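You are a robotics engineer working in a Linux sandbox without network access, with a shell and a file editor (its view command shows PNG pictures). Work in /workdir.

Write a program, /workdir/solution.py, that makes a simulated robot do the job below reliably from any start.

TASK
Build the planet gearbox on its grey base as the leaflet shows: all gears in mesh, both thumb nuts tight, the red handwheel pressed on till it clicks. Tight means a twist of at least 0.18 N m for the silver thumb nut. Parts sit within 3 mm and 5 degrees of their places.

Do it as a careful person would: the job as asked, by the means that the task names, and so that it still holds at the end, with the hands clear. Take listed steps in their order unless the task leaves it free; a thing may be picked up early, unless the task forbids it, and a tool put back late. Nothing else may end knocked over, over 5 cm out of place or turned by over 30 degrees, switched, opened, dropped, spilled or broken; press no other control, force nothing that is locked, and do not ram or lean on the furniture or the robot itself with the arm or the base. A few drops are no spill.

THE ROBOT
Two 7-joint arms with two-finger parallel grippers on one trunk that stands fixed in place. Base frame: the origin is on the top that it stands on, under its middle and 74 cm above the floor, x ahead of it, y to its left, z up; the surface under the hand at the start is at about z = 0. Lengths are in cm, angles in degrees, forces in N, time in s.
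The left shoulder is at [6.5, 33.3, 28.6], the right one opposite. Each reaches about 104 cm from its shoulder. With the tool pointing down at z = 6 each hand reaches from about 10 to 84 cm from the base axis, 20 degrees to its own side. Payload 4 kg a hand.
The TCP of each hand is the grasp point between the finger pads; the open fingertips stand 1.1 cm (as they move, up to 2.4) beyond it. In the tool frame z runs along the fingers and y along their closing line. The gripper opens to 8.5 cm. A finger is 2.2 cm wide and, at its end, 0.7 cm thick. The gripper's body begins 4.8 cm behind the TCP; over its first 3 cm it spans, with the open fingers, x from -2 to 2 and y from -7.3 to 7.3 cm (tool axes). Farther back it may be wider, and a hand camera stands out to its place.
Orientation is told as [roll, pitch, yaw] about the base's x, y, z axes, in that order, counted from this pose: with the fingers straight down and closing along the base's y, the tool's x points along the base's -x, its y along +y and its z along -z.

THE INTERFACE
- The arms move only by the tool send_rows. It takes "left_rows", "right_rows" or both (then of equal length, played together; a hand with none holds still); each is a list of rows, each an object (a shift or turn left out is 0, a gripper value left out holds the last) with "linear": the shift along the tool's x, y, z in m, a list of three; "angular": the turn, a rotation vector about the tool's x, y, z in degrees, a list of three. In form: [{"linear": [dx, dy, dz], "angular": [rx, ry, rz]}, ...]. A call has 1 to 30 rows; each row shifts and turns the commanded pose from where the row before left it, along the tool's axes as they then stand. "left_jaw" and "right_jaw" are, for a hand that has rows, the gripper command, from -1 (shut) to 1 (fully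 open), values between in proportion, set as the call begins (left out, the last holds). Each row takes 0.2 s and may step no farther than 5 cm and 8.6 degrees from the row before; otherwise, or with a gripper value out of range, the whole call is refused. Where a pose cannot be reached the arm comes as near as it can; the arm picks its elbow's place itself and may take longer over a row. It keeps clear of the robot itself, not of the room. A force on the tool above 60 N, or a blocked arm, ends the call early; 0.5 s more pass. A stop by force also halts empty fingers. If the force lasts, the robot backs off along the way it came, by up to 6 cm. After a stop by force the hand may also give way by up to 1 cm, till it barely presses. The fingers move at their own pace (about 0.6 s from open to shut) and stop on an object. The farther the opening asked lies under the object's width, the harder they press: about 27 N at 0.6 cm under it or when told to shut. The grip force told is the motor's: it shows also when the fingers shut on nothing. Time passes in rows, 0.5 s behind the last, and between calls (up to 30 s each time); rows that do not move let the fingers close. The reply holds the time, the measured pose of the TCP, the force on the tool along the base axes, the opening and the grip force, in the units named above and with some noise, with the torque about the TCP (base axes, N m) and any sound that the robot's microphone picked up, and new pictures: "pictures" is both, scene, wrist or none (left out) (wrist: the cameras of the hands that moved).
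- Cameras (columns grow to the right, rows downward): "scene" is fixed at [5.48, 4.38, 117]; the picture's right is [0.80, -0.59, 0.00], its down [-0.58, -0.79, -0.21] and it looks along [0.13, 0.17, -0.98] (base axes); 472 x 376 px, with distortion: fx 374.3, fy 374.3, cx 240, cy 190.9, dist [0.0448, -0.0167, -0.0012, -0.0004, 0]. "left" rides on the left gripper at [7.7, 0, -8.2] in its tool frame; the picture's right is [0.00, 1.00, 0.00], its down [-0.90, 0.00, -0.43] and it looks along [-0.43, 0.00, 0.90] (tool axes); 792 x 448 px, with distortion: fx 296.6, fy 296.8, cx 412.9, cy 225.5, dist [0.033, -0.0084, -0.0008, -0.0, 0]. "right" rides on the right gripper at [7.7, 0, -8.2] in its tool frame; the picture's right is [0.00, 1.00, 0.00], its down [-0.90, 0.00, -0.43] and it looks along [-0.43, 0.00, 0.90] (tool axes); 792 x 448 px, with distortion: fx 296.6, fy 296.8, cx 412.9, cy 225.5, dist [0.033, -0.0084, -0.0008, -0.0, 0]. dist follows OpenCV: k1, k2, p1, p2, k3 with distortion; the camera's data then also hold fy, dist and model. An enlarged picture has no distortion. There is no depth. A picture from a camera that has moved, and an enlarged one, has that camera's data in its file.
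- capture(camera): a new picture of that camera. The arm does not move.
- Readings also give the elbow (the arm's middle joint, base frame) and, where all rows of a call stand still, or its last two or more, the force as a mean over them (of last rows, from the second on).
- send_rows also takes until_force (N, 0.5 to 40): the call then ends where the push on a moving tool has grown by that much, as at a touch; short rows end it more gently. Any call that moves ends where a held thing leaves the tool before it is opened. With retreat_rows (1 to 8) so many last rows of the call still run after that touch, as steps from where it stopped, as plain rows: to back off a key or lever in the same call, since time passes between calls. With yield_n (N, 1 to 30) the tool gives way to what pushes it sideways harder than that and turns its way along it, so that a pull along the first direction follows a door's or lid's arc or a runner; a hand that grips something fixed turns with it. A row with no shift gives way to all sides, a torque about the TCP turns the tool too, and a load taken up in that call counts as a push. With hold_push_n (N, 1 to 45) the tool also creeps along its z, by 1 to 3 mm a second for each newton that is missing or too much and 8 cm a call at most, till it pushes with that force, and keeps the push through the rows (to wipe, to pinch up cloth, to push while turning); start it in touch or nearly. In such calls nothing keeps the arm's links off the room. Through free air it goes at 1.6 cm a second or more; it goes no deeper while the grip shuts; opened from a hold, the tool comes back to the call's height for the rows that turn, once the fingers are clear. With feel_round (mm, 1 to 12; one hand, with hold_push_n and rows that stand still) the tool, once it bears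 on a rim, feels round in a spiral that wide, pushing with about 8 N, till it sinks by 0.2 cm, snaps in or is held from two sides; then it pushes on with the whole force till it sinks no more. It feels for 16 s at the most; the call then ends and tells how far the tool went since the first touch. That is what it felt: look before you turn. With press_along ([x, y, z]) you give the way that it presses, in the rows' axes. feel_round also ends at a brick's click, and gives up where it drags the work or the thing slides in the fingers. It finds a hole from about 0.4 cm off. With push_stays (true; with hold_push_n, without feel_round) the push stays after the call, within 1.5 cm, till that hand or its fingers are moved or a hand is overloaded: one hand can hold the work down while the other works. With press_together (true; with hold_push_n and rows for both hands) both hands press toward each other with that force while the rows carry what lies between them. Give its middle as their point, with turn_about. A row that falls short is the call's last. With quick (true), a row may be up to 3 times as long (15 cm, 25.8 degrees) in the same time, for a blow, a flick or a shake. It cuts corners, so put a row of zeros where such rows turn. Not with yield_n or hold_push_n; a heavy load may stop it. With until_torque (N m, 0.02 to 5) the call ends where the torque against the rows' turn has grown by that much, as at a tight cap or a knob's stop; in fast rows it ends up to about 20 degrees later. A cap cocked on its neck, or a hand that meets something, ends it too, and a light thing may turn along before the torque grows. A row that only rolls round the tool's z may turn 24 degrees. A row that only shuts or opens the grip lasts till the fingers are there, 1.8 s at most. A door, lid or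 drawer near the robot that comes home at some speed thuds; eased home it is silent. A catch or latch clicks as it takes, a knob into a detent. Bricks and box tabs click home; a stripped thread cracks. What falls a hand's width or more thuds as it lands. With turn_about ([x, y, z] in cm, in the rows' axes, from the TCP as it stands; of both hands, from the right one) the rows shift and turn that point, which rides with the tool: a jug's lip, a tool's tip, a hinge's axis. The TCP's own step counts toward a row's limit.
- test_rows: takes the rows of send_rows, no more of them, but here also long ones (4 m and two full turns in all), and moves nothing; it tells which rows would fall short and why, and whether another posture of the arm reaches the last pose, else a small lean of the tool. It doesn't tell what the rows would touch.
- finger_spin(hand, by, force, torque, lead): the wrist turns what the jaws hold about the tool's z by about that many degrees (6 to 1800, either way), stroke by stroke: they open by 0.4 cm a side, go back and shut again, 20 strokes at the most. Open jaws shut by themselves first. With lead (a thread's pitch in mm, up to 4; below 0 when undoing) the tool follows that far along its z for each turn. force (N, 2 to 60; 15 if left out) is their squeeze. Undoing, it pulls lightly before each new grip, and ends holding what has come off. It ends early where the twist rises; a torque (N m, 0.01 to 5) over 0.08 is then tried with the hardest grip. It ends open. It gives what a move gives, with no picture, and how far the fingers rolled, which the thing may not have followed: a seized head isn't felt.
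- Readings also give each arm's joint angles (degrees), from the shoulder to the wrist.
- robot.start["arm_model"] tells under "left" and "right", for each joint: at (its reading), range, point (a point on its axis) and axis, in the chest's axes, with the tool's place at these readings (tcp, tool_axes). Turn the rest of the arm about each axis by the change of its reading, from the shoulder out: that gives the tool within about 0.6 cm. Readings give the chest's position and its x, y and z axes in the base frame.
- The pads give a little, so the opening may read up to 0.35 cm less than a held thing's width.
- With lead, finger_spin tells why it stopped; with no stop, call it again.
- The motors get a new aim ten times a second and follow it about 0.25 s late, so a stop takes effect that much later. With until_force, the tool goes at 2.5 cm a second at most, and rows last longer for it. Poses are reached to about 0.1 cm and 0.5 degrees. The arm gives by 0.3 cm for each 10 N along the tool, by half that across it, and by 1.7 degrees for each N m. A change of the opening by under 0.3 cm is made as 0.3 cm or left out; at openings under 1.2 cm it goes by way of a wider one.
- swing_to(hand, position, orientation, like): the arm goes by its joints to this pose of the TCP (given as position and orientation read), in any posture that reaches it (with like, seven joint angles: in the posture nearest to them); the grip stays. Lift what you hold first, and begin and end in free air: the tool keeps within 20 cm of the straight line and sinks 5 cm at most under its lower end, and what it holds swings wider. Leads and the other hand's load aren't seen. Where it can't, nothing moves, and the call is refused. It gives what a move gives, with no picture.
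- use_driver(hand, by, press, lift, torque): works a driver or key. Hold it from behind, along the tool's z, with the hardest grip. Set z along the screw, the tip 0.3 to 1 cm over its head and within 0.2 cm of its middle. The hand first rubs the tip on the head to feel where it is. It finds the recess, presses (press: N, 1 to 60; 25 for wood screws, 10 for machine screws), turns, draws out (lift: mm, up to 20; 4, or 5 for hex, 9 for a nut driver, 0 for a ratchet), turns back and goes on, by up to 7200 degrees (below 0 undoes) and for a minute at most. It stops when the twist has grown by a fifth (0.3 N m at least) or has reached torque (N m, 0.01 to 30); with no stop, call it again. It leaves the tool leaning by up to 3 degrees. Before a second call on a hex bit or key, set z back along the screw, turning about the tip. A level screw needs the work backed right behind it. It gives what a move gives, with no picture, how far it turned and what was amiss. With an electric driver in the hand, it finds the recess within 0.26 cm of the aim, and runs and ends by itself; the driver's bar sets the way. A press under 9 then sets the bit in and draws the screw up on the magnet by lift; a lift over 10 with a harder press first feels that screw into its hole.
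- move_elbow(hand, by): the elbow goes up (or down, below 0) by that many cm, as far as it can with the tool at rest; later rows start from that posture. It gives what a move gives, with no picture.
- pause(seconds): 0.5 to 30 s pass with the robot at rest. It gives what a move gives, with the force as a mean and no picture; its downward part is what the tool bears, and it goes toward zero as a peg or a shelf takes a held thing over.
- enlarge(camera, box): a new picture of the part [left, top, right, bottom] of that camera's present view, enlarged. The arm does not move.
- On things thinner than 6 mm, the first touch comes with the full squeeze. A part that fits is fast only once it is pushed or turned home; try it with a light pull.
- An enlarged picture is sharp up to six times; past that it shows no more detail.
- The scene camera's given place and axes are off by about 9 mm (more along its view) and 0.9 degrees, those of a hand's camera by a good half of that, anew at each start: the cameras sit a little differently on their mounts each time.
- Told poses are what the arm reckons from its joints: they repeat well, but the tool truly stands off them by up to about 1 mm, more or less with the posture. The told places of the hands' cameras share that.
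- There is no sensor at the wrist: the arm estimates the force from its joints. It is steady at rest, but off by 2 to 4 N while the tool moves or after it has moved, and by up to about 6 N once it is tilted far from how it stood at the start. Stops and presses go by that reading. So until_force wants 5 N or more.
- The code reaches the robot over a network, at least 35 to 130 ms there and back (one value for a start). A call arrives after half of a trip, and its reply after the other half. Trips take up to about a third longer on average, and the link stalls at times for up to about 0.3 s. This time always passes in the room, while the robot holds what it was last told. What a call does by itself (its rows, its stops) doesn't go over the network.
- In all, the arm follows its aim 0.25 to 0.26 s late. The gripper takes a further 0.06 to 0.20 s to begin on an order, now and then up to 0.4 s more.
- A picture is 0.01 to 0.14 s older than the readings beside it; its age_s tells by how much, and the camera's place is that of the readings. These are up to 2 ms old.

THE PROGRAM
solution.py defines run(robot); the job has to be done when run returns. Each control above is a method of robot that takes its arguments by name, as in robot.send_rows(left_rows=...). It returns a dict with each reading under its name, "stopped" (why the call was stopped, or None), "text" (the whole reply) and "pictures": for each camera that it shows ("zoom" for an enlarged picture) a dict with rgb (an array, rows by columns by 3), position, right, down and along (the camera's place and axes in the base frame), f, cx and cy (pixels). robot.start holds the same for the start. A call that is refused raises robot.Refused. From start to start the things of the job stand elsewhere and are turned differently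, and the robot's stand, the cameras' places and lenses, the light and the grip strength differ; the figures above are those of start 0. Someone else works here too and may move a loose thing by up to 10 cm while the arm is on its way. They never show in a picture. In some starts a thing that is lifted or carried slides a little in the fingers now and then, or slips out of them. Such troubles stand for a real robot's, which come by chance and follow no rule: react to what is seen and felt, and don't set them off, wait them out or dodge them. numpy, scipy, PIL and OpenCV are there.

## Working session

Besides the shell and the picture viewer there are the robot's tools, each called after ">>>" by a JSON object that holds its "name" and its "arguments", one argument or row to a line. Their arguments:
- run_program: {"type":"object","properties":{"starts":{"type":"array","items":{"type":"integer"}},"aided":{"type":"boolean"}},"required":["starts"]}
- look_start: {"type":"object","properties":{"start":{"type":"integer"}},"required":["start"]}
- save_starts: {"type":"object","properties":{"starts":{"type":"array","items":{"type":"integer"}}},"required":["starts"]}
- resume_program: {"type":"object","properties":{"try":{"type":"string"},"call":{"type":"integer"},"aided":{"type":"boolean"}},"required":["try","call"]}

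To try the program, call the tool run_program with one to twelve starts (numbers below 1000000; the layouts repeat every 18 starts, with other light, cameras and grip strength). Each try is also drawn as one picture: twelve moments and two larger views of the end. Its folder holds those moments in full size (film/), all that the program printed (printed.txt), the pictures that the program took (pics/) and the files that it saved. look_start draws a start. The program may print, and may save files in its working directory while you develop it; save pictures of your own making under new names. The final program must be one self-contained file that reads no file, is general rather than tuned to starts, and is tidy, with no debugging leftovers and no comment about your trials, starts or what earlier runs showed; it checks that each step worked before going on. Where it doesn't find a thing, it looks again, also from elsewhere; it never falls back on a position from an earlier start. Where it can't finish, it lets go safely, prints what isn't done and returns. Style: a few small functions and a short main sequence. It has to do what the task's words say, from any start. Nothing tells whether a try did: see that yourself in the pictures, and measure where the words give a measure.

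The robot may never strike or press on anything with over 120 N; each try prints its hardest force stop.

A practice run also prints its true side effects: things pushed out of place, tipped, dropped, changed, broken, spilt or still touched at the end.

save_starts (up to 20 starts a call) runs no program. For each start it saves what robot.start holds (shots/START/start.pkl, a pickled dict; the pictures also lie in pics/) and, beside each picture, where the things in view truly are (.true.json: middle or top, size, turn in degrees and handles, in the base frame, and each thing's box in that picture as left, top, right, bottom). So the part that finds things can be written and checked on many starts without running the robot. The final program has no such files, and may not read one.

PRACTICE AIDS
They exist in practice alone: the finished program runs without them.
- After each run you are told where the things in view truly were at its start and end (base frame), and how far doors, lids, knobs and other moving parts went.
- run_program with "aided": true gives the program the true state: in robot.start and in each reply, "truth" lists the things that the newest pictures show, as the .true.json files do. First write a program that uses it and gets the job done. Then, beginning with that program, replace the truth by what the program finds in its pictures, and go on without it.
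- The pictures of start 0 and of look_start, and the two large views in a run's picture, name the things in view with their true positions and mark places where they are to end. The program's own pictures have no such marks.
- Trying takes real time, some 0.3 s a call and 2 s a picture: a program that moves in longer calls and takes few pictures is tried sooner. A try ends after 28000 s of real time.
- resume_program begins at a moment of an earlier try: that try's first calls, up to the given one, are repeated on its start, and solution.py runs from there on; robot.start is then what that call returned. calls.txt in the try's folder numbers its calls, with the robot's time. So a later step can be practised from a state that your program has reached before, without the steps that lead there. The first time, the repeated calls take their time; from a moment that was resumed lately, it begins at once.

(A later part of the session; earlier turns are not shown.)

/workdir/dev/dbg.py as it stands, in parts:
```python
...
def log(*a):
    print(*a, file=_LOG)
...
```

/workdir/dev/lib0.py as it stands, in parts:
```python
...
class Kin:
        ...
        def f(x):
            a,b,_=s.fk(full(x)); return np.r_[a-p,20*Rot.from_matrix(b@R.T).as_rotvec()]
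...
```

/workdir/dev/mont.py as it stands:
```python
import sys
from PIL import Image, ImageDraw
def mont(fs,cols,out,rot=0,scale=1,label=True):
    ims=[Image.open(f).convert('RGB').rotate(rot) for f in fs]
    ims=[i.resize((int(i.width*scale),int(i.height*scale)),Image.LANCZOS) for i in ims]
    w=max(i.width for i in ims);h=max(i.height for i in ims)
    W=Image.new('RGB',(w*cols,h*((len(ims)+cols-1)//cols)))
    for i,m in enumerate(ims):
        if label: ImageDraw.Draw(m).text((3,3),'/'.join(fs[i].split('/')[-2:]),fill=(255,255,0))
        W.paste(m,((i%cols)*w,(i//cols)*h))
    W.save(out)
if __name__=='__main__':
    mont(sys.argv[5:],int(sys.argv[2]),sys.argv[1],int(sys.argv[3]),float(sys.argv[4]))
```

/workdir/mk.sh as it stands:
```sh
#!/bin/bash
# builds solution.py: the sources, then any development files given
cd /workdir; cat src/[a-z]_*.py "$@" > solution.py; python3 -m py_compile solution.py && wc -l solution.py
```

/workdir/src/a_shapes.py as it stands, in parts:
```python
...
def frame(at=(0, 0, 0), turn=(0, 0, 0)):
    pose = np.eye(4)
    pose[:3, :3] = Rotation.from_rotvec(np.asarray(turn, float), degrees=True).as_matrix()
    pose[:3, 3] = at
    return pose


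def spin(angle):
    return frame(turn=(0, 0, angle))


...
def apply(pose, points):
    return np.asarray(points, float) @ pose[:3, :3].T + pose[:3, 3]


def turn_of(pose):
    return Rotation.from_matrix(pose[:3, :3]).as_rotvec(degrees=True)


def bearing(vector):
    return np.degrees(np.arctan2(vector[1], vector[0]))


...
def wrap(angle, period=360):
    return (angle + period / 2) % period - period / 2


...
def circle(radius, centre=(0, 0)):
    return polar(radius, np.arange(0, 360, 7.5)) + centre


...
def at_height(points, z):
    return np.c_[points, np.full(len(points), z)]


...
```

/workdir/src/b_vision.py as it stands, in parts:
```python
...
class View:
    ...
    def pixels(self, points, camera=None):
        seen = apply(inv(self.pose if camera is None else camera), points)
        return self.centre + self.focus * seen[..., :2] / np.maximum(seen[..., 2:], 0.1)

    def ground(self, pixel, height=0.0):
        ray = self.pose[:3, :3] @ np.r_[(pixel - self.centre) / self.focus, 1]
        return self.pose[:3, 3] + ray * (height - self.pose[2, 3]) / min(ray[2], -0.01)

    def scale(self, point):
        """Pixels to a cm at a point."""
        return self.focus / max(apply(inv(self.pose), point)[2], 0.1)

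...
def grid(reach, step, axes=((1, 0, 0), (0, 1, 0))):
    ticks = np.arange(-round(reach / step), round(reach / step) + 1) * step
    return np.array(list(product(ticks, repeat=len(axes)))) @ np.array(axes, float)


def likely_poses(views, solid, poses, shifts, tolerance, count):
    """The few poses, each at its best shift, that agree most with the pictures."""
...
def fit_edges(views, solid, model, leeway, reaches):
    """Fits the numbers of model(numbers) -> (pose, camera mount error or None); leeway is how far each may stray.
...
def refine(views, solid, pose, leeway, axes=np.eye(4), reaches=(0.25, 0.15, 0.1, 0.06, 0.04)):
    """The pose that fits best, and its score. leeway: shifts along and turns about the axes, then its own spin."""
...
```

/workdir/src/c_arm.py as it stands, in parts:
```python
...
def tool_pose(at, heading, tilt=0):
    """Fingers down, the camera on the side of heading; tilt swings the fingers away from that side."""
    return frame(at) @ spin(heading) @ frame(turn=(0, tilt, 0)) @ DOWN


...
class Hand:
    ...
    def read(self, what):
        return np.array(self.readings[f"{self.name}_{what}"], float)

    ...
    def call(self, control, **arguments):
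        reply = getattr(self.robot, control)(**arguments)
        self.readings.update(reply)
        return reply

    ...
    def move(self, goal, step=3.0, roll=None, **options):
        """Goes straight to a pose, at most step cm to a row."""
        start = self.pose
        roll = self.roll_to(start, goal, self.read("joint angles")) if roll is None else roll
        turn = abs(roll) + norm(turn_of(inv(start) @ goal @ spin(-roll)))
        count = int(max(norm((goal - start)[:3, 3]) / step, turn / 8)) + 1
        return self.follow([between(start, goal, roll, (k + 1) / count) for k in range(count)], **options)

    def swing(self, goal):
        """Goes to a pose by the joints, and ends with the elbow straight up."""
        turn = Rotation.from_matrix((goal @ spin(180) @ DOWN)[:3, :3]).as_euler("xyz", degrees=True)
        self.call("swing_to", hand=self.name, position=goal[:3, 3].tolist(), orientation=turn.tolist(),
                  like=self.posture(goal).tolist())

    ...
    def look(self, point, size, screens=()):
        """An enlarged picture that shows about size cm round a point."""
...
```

```bash
cd /workdir; cat > dev/e1.py <<'E'


def find_base(view):
    grey = view.tones[..., 0]
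    best, best_score = None, 0.5
    for level in np.percentile(grey, 70) - np.array([0.45, 0.3, 0.6]):
        dark = cv2.morphologyEx(np.uint8(grey < level), cv2.MORPH_OPEN, np.ones((int(3 * view.scale(view.ground(view.centre))),) * 2))
        for outline in cv2.findContours(dark, cv2.RETR_EXTERNAL, cv2.CHAIN_APPROX_SIMPLE)[0]:
            middle, sides, angle = cv2.minAreaRect(np.float32([view.ground(p, 1.6)[:2] for p in outline[:, 0]]))
            if abs(min(sides) - 15) < 3 and abs(max(sides) - 21) < 4:
                angle += 90 * (sides[0] > sides[1])
                guesses = [frame((*middle, 1.6)) @ spin(angle + a + b) for a in (0, 180) for b in (-4, -2, 0, 2, 4)]
                for guess in likely_poses([view], BASE, guesses, grid(2, 0.25), 0.2, 4):
                    pose, score = refine([view], BASE, guess, (2, 2, 2, 1, 1, 0, 5), reaches=(0.6, 0.4, 0.3, 0.2, 0.1))
                    log('base', pose[:3, 3], turn_of(pose), score)
                    if score > best_score:
                        best, best_score = frame((*view.ground(view.pixels(pose[:3, 3]), 1.6)[:2], 1.6)) @ spin(bearing(pose[:, 0])), score
        if best is not None:
            return best


def calibrate(hand, base):
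    centre = base[:3, 3]
    heading = bearing(centre - hand.shoulder)
    views = []
    for turn, tilt, aside, height in ((-130, 0, 0, 15), (-65, 20, 2, 13), (0, 0, -3, 14), (65, -20, 3, 13), (130, 0, 0, 12), (40, 0, 0, 10)):
        pose = tool_pose(centre, heading + turn, tilt) @ frame((0, aside, -height))
        hand.move(pose)
        views.append(hand.look(centre, 17))
    seen = []
    for view in views:
        guess = likely_poses([view], BASE, [base @ up(z) for z in (-1, -0.5, 0, 0.5, 1)], grid(3, 0.2), 0.2, 1)[0]
        seen.append(refine([view], BASE, guess, (2, 2, 2, 2, 2, 0, 3), reaches=(0.6, 0.4, 0.3, 0.2, 0.1)))
        log('seen', seen[-1][0][:3, 3], turn_of(seen[-1][0]), seen[-1][1])
    corners = at_height(box(-7, 7, -10, 10), 0)
    def model(n):
        return base @ frame(n[:3], n[3:6]), frame(n[6:9], n[9:])
    def misfit(n):
        pose, error = model(n)
        return np.r_[np.concatenate([(view.pixels(apply(pose, corners), view.told @ error) - view.pixels(apply(s, corners))).ravel() for view, (s, _) in zip(views, seen)]), n / leeway]
    leeway = np.array([3, 3, 0.03, 0.03, 0.03, 3, 0.8, 0.8, 0.8, 0.8, 0.8, 0.8])
    first = least_squares(misfit, np.zeros(12), loss='soft_l1').x
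    n, score = fit_edges(views, BASE, lambda n: model(n + first), leeway, (0.15, 0.1, 0.05, 0.05))
    hand.base, hand.mount_error = model(n + first)
    log('CAL', hand.name, hand.base[:3, 3], turn_of(hand.base), (n + first)[6:], first[6:], score)
    for view in views:
        log('   mount', (inv(hand.pose) @ view.told)[:3, 3] if view is views[-1] else '', refine([view], BASE, hand.base, (1, 1, 0, 0, 0, 0, 0), reaches=(0.1, 0.05))[0][:3, 3] - hand.base[:3, 3])


def run(robot):
    readings = dict(robot.start)
    left, right = hands = [Hand(robot, name, readings) for name in ("left", "right")]
    for hand in hands:
        hand.move(up(38 - hand.pose[2, 3]) @ hand.pose)
        at = (36, hand.pose[1, 3], 38)
        hand.swing(tool_pose(at, 0))
    base = find_base(left.look((30, left.pose[1, 3] - 10, 0), 42))
    x, y = base[:2, 3]
    parks = dict(left=tool_pose((26, y + 42, 42), 0), right=tool_pose((26, min(y - 42, -50), 42), -30))
    for hand in hands:
        hand.move(parks[hand.name])
    for hand in hands:
        s = -hand.side
        hand.move(tool_pose((x - 3, y + 3 * s, 30), bearing(base[:3, 3] - hand.shoulder)))
        calibrate(hand, base)
        hand.move(up(18) @ hand.pose)
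        for dy in (8, 36):
            az = bearing(np.array([x, y + s * dy, 0]) - hand.shoulder)
            for at, heading in (((x - 4, y + s * dy, 30), 0), ((x + 12, y + s * dy, 34), 180)):
                heading = az + np.clip(wrap(heading - az), -150, 150)
                hand.move(tool_pose(at, heading))
                hand.call('capture', camera=hand.name)
                cam = hand.pose @ hand.mount
                for u, v in product((-0.38, 0.38), (-0.52, -0.1)):
                    ray = cam[:3, :3] @ [u, v, 1]
                    p = cam[:3, 3] - ray * cam[2, 3] / ray[2]
                    hand.look(p, 0.48 * apply(inv(cam), p)[2])
        hand.move(parks[hand.name])
E
./mk.sh dev/dbg.py dev/e1.py
```

```text
578 solution.py
```

>>> {"name": "run_program", "arguments": {
  "starts": [11]
}}

```text
start 11: the program crashed; ended at 24 s after 6 calls; force stops 0; side effects: none; picture: runs/007_start11/film.png
truly, at the start (base frame, cm): blue planet gear middle [20.1, 1.3, 1.2], turned -114.0 degrees; steel axle middle [48.5, -10.6, 2.3], turned 85.0 degrees; steel axle middle [23.3, -27.4, 2.3], turned 128.0 degrees; blue planet gear middle [43.8, -9.3, 1.2], turned 75.0 degrees; orange sun gear middle [14.3, -60.8, 3.3], turned 171.0 degrees; plywood ring gear middle [34.1, 5.8, 0.7], turned 108.0 degrees; clear bridge plate middle [63.1, -49.2, 0.5], turned 86.0 degrees; black spacer middle [44.9, -24.8, 1.3], turned 3.0 degrees; black spacer middle [40.0, -63.5, 1.3], turned -90.0 degrees; brass collar bush middle [52.8, -56.9, 0.9], turned -55.0 degrees; silver thumb nut middle [23.4, -35.3, 0.9], turned 133.0 degrees; silver thumb nut middle [40.6, -39.8, 0.9], turned 4.0 degrees; red handwheel middle [25.2, -57.0, 1.2],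 turned 24.0 degrees; gearbox leaflet middle [62.3, -14.1, 13.3], turned -87.0 degrees; axle holder middle [34.3, -43.0, 0.8], turned -90.0 degrees
truly, at the end (base frame, cm): steel axle middle [13.0, -16.2, 2.3], turned -180.0 degrees; blue planet gear middle [20.1, 1.3, 1.2], turned -114.0 degrees; steel axle middle [48.5, -10.6, 2.3], turned 85.0 degrees; steel axle middle [23.3, -27.4, 2.3], turned 128.0 degrees; blue planet gear middle [43.8, -9.3, 1.2], turned 75.0 degrees; orange sun gear middle [14.3, -60.8, 3.3], turned 171.0 degrees; plywood ring gear middle [34.1, 5.8, 0.7], turned 108.0 degrees; clear bridge plate middle [63.1, -49.2, 0.5], turned 86.0 degrees; black spacer middle [44.9, -24.8, 1.3], turned 3.0 degrees; black spacer middle [40.0, -63.5, 1.3], turned -90.0 degrees; brass collar bush middle [52.8, -56.9, 0.9], turned -55.0 degrees; silver thumb nut middle [23.4, -35.3, 0.9], turned 133.0 degrees; silver thumb nut middle [40.6, -39.8, 0.9], turned 4.0 degrees; red handwheel middle [25.2, -57.0, 1.2], turned 24.0 degrees; axle holder middle [34.3, -43.0, 0.8], turned -90.0 degrees; gearbox leaflet middle [62.3, -14.1, 13.3], turned -87.0 degrees
Traceback (most recent call last):
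  File "solution.py", line 558, in run
    x, y = base[:2, 3]
           ~~~~^^^^^^^
TypeError: 'NoneType' object is not subscriptable
```

```bash
cd /workdir; cat runs/007_start11/log.txt; ls runs/007_start11/pics
```

```text
    #1 1.2 l send_3  [45.33, -7.72, 38.0] [0.0, 0.0, -0.1] F [-0.83, 1.24, 0.05] g 8.5 0.0 j [47, 38, 4, 38, -3, 104, 135]  
    #2 11.6 l swing0  [35.99, -7.77, 37.99] [0.1, 0.1, -180.0] F [0.6, 0.0, 1.0] g 8.5 0.1 j [53, 27, 0, 57, 0, 95, -54]  
    #3 13.0 r send_4  [35.81, -47.89, 37.98] [0.1, 0.0, 0.0] F [2.04, -0.44, -0.84] g 8.5 0.0 j [-6, 2, 22, 91, -1, 87, -152]  
    #4 22.8 r swing0  [36.02, -47.88, 37.98] [0.1, 0.1, 179.8] F [1.1, -0.2, -0.5] g 8.5 0.1 j [-24, 3, 3, 90, 0, 87, 27]  
  look v001 left run [ 30.   -17.77   0.  ] 42
000_left.json
000_left.png
000_right.json
000_right.png
000_scene.json
000_scene.png
008_zoom.json
008_zoom.png
```

```bash
cd /workdir; python3 dev/mont.py /tmp/a.png 2 0 1 runs/007_start11/pics/*zoom.png runs/007_start11/film/11*
```

```text
(no output)
```

View /tmp/a.png

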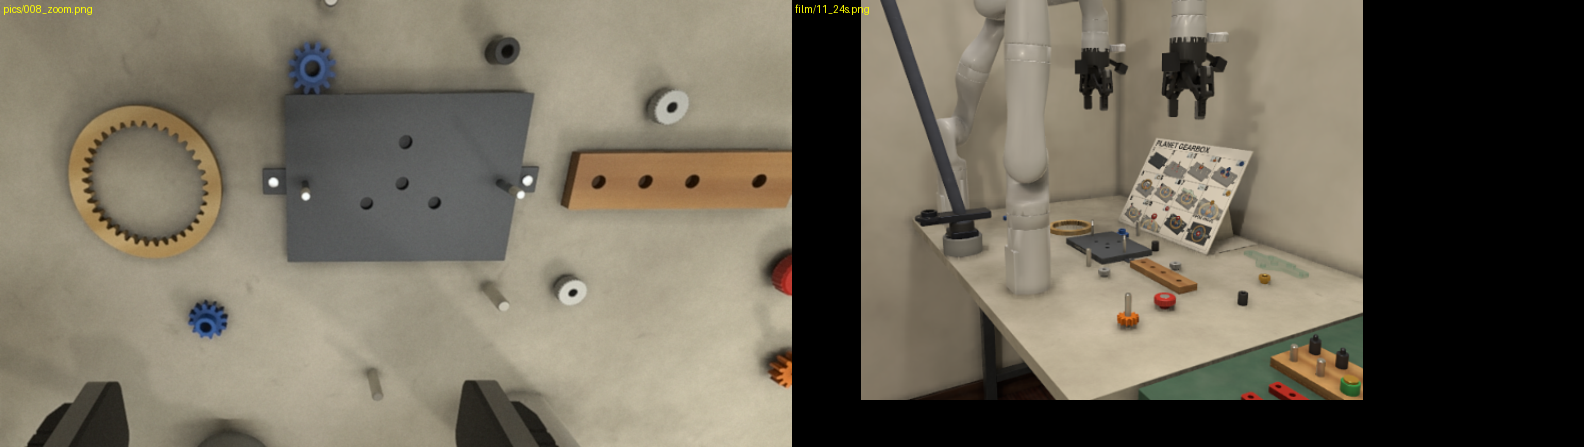

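```bash
cd /workdir; python3 - <<'E'
s=open('dev/e1.py').read()
a=s.index('def find_base'); b=s.index('def calibrate')
s=s[:a]+'''def find_base(view):
    """The pose of the base in a wide view, or None: it is the dark patch that its edges fit."""
    grey = cv2.medianBlur(view.rgb[..., 1], 15)
    depth = cv2.distanceTransform(np.pad(np.uint8(grey < 0.68 * np.percentile(grey, 75)), 1), cv2.DIST_L2, 5)[1:-1, 1:-1]
    for _ in range(4):
        _, radius, _, pixel = cv2.minMaxLoc(depth)
        cv2.circle(depth, pixel, int(2 * radius) + 1, 0, -1)
        guesses = [frame(view.ground(pixel, BASE_HEIGHT)) @ spin(angle) for angle in range(0, 360, 3)]
        fits = [refine([view], BASE, guess, (2, 2, 2, 1, 1, 0, 5), reaches=(0.6, 0.4, 0.3, 0.2, 0.1))
                for guess in likely_poses([view], BASE, guesses, grid(5, 0.3), 0.25, 6)]
        pose, score = max(fits, key=lambda fit: fit[1])
        log('base', pose[:3, 3], turn_of(pose), [round(f[1], 2) for f in fits])
        if score > 0.6:
            return frame(view.ground(view.pixels(pose[:3, 3]), BASE_HEIGHT)) @ spin(bearing(pose[:, 0]))
    return None


BASE_HEIGHT = 1.6


'''+s[b:]
open('dev/e1.py','w').write(s)
E
./mk.sh dev/dbg.py dev/e1.py
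```

```text
579 solution.py
```

>>> {"name": "run_program", "arguments": {
  "starts": [11]
}}

```text
start 11: the program ran to its end; ended at 197 s after 130 calls; force stops 0; side effects: none; picture: runs/008_start11/film.png
truly, at the start (base frame, cm): blue planet gear middle [20.1, 1.3, 1.2], turned -114.0 degrees; steel axle middle [48.5, -10.6, 2.3], turned 85.0 degrees; steel axle middle [23.3, -27.4, 2.3], turned 128.0 degrees; blue planet gear middle [43.8, -9.3, 1.2], turned 75.0 degrees; orange sun gear middle [14.3, -60.8, 3.3], turned 171.0 degrees; plywood ring gear middle [34.1, 5.8, 0.7], turned 108.0 degrees; clear bridge plate middle [63.1, -49.2, 0.5], turned 86.0 degrees; black spacer middle [44.9, -24.8, 1.3], turned 3.0 degrees; black spacer middle [40.0, -63.5, 1.3], turned -90.0 degrees; brass collar bush middle [52.8, -56.9, 0.9], turned -55.0 degrees; silver thumb nut middle [23.4, -35.3, 0.9], turned 133.0 degrees; silver thumb nut middle [40.6, -39.8, 0.9], turned 4.0 degrees; red handwheel middle [25.2, -57.0, 1.2], turned 24.0 degrees; gearbox leaflet middle [62.3, -14.1, 13.3], turned -87.0 degrees; axle holder middle [34.3, -43.0, 0.8], turned -90.0 degrees
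truly, at the end (base frame, cm): steel axle middle [13.0, -16.2, 2.3], turned -180.0 degrees; blue planet gear middle [20.1, 1.3, 1.2], turned -114.0 degrees; steel axle middle [48.5, -10.6, 2.3], turned 85.0 degrees; blue planet gear middle [22.2, 26.9, 1.2], turned -105.0 degrees; steel axle middle [23.3, -27.4, 2.3], turned 128.0 degrees; blue planet gear middle [43.8, -9.3, 1.2], turned 75.0 degrees; orange sun gear middle [14.3, -60.8, 3.3], turned 171.0 degrees; plywood ring gear middle [34.1, 5.8, 0.7], turned 108.0 degrees; clear bridge plate middle [63.1, -49.2, 0.5], turned 86.0 degrees; black spacer middle [44.9, -24.8, 1.3], turned 3.0 degrees; black spacer middle [40.0, -63.5, 1.3], turned -90.0 degrees; brass collar bush middle [52.8, -56.9, 0.9], turned -55.0 degrees; silver thumb nut middle [23.4, -35.3, 0.9], turned 133.0 degrees; silver thumb nut middle [40.6, -39.8, 0.9], turned 4.0 degrees; red handwheel middle [25.2, -57.0, 1.2], turned 24.0 degrees
```

```bash
cd /workdir; grep -v '  look' runs/008_start11/log.txt | cut -c1-220
```

```text
    #1 1.2 l send_3  [45.28, -7.68, 37.99] [0.0, 0.0, -0.1] F [-0.76, 1.19, -0.08] g 8.5 0.0 j [47, 38, 4, 39, -3, 104, 135]  
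    #2 11.6 l swing0  [35.97, -7.69, 37.98] [0.1, 0.0, 179.7] F [0.3, 0.1, 0.7] g 8.5 0.1 j [54, 27, 1, 58, -1, 95, -53]  
    #3 13.0 r send_4  [35.82, -47.9, 38.03] [0.1, 0.0, 0.0] F [2.01, -0.36, -0.88] g 8.5 0.0 j [-6, 2, 22, 91, -1, 87, -152]  
    #4 22.8 r swing0  [35.98, -47.88, 38.02] [0.1, 0.1, 179.8] F [1.2, -0.4, -1.1] g 8.5 0.1 j [-24, 3, 3, 90, 0, 87, 27]  
base [ 33.47 -17.56  -0.3 ] [-0.41 -0.35  0.61] [np.float32(0.79), np.float32(0.81), np.float32(0.82), np.float32(0.66), np.float32(0.75), np.float32(0.74)]
    #7 29.7 l send_14  [26.82, 20.61, 41.54] [0.0, 0.0, -179.8] F [-0.7, -0.2, 0.5] g 8.5 0.1 j [39, -10, 7, 96, 1, 94, -33] stopped in row 13 (left hand): the arm was blocked (upper arm on something outside); the comman
    #8 31.9 r send_8  [25.92, -59.11, 41.98] [-0.2, 0.0, 150.2] F [1.91, 0.82, -0.17] g 8.5 0.1 j [-37, 2, 17, 84, -1, 94, 24]  {'stops so far': 1}
    #9 35.6 l send_15  [30.85, -14.11, 29.95] [-0.1, -0.2, 119.1] F [-0.56, 0.29, 0.55] g 8.5 0.0 j [57, 32, -10, 64, 5, 84, -5]  {'stops so far': 1}
    #10 40.1 l send_19  [33.94, -17.23, 16.64] [-0.1, -0.1, -10.8] F [-0.25, 0.17, 0.38] g 8.5 0.0 j [43, 48, -38, 69, 29, 72, 111]  {'stops so far': 1}
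    #13 44.7 l send_13  [29.62, -19.57, 13.84] [-0.1, -19.8, 53.9] F [-2.19, 0.5, 1.17] g 8.5 0.0 j [68, 55, -15, 56, 27, 85, 42]  {'stops so far': 1}
    #16 49.2 l send_13  [36.54, -15.64, 15.61] [-0.1, -0.1, 119.1] F [-0.71, -0.12, 0.02] g 8.5 0.0 j [54, 44, -8, 71, 6, 66, -1]  {'stops so far': 1}
    #19 53.9 l send_13  [29.66, -20.47, 13.85] [0.1, 20.1, -175.6] F [-0.75, 1.93, 1.23] g 8.5 0.1 j [87, 44, 19, 78, 8, 55, -82]  {'stops so far': 1}
    #22 58.4 l send_13  [33.88, -17.18, 13.53] [-0.1, 0.2, -111.1] F [0.06, 0.11, 0.05] g 8.5 0.1 j [73, 46, 24, 73, -18, 65, -117]  {'stops so far': 1}
    #25 63.3 l send_14  [33.89, -17.23, 11.63] [0.0, 0.2, 159.0] F [-0.32, 0.17, 1.45] g 8.5 0.0 j [62, 46, 2, 74, -2, 60, -39]  {'stops so far': 1}
seen [ 34.91 -17.66  -0.39] [ 0.37 -0.53  0.43] 0.96504396
seen [ 35.04 -16.44  -0.03] [ 0.36 -0.05  0.5 ] 0.9358626
seen [ 33.85 -16.89  -0.4 ] [0.15 0.37 0.39] 0.98453766
seen [ 34.19 -17.52  -0.56] [-0.42  0.24  0.28] 0.9683882
seen [ 33.92 -18.19  -0.4 ] [-0.3  -0.2   0.44] 0.9645222
seen [ 33.55 -17.25  -0.38] [-0.15  0.29  0.39] 0.95517033
CAL left [ 34.2  -17.53   1.6 ] [ 0.04 -0.02 -0.03] [ 0.21  0.29 -2.1   0.23 -0.49  0.24] [ 0.19  0.29 -2.1   0.22 -0.44  0.13] 0.963654
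   mount  [-0.01  0.02 -0.  ]
   mount  [ 0.01 -0.01  0.  ]
   mount  [-0.01  0.   -0.  ]
   mount  [ 0.  0. -0.]
   mount  [-0. -0. -0.]
   mount [ 7.28  0.08 -7.41] [-0. -0.  0.]
    #28 68.4 l send_9  [33.93, -17.24, 29.67] [0.0, 0.2, 159.1] F [-0.48, 0.45, 1.08] g 8.5 0.0 j [62, 38, 2, 54, -1, 88, -39]  {'stops so far': 1}
    #29 70.3 l send_6  [29.91, -9.13, 29.96] [0.1, -0.1, 179.9] F [-0.86, 0.51, 0.17] g 8.5 0.1 j [64, 24, 6, 76, -3, 79, -58]  {'stops so far': 1}
    #39 81.4 l send_25  [45.85, -9.08, 34.12] [0.1, -0.1, 0.0] F [-0.59, -0.65, 0.95] g 8.5 0.1 j [37, 42, -29, 42, 19, 99, 124]  {'stops so far': 1}
    #49 92.5 l send_25  [29.84, 18.87, 30.0] [0.3, -0.1, 180.0] F [-0.7, 0.56, 1.1] g 8.5 0.0 j [27, -3, -3, 111, 0, 72, -30]  {'stops so far': 1}
    #59 103.7 l send_25  [45.91, 18.79, 34.01] [0.2, -0.1, 3.0] F [-0.76, 0.34, 1.41] g 8.5 0.1 j [14, 16, -8, 82, 2, 82, 155]  {'stops so far': 1}
    #69 114.8 l send_25  [25.98, 24.78, 42.09] [0.0, -0.1, -179.7] F [-0.16, 0.22, 0.16] g 8.5 0.1 j [14, -13, -5, 97, -1, 97, -20]  {'stops so far': 1}
    #70 118.7 r send_16  [31.05, -20.19, 29.95] [0.1, 0.1, -150.6] F [1.04, -1.87, 0.1] g 8.5 0.0 j [-2, -2, -27, 110, -1, 72, 4]  {'stops so far': 1}
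    #71 123.1 r send_19  [33.76, -17.19, 16.48] [0.2, 0.3, 79.7] F [0.24, -0.54, 0.32] g 8.5 0.1 j [14, 14, -18, 121, 6, 46, -137]  {'stops so far': 1}
    #74 127.7 r send_13  [36.41, -21.3, 13.8] [0.0, -20.0, 144.6] F [0.77, 0.57, 1.53] g 8.5 0.1 j [-18, 31, -36, 111, 3, 55, -54]  {'stops so far': 1}
    #77 132.3 r send_13  [32.4, -14.58, 15.68] [-0.1, 0.1, -150.3] F [2.28, -0.97, -0.98] g 8.5 0.0 j [-5, 22, -51, 121, 23, 47, -30]  {'stops so far': 1}
    #80 136.9 r send_13  [37.19, -21.3, 13.72] [0.0, 20.3, -85.3] F [0.2, 1.18, -0.35] g 8.5 0.1 j [-48, 46, -78, 124, 39, 44, 44]  {'stops so far': 1}
    #83 141.5 r send_13  [33.9, -17.14, 13.62] [-0.3, 0.3, -20.4] F [1.67, -1.31, -0.25] g 8.5 0.1 j [-22, 46, -82, 122, 52, 64, 72]  {'stops so far': 1}
    #86 146.3 r send_14  [33.93, -17.17, 11.58] [0.0, 0.2, -110.4] F [1.98, -0.18, -0.42] g 8.5 0.1 j [-12, 32, -57, 124, 39, 44, -1]  {'stops so far': 1}
seen [ 34.17 -17.3    2.02] [-0.2   0.04 -0.6 ] 0.98395723
seen [ 33.93 -17.55   2.11] [-0.38 -0.05 -0.52] 0.9707371
seen [ 33.81 -17.92   2.02] [-0.12 -0.28 -0.52] 0.9573643
seen [ 34.18 -18.14   1.79] [ 0.08  0.26 -0.53] 1.0
seen [ 34.5 -17.8   2. ] [ 0.12  0.08 -0.52] 0.9702628
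seen [ 34.04 -18.07   2.  ] [ 0.07 -0.21 -0.54] 0.9898477
CAL right [ 34.14 -17.68   1.69] [-0.05 -0.03 -0.17] [-0.04 -0.54  0.12 -0.14  0.05 -0.41] [-0.03 -0.57  0.16 -0.15  0.01 -0.3 ] 0.9666412
   mount  [-0.    0.02  0.  ]
   mount  [ 0.    0.02 -0.  ]
   mount  [ 0.   -0.01  0.  ]
   mount  [-0.02 -0.01 -0.  ]
   mount  [-0.01 -0.   -0.  ]
   mount [ 7.58 -0.1  -8.15] [ 0.02 -0.01 -0.  ]
    #89 151.4 r send_9  [33.86, -17.11, 29.6] [0.0, 0.2, -110.3] F [1.82, -0.36, -0.56] g 8.5 0.1 j [-36, 16, -80, 104, 17, 74, 21]  {'stops so far': 1}
    #90 154.2 r send_11  [29.84, -25.18, 29.98] [0.3, 0.1, -180.0] F [1.41, 1.93, -0.5] g 8.5 0.0 j [-61, -16, -61, 113, -14, 76, 5]  {'stops so far': 1}
    #100 165.0 r send_23  [45.91, -25.15, 34.0] [0.2, -0.1, -14.1] F [0.41, -0.09, -1.2] g 8.5 0.0 j [-37, 36, -87, 84, 36, 93, 119]  {'stops so far': 1}
    #110 175.8 r send_23  [29.79, -53.13, 30.0] [-0.1, -0.1, -179.9] F [2.46, 1.21, -0.95] g 8.5 0.0 j [-98, 7, -62, 105, 6, 72, 34]  {'stops so far': 1}
    #120 187.0 r send_25  [45.85, -53.17, 33.94] [-0.2, 0.1, -0.3] F [-1.31, -0.77, -0.29] g 8.5 0.1 j [-45, 21, -27, 77, 10, 84, -162]  {'stops so far': 1}
    #130 197.3 r send_21  [25.92, -59.16, 41.97] [-0.2, -0.1, 150.0] F [0.84, 1.35, -0.93] g 8.5 0.0 j [-90, 4, -40, 82, 3, 94, 20]  {'stops so far': 1}
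```

```bash
cd /workdir; grep -o 'stopped in.*' runs/008_start11/log.txt;  python3 dev/mont.py /tmp/a.png 2 0 1 $(ls runs/008_start11/pics/*_left.png runs/008_start11/pics/*_right.png | grep -v /000_)
```

```text
stopped in row 13 (left hand): the arm was blocked (upper arm on something outside); the commanded pose is now the measured one {'the left upper arm leant on something, up to 23 N': '', 'stops so far': 1, 'stopped in row 13 (left hand)': 'the arm was blocked (upper arm on something outside); the commanded pose is now the measured one'}
```

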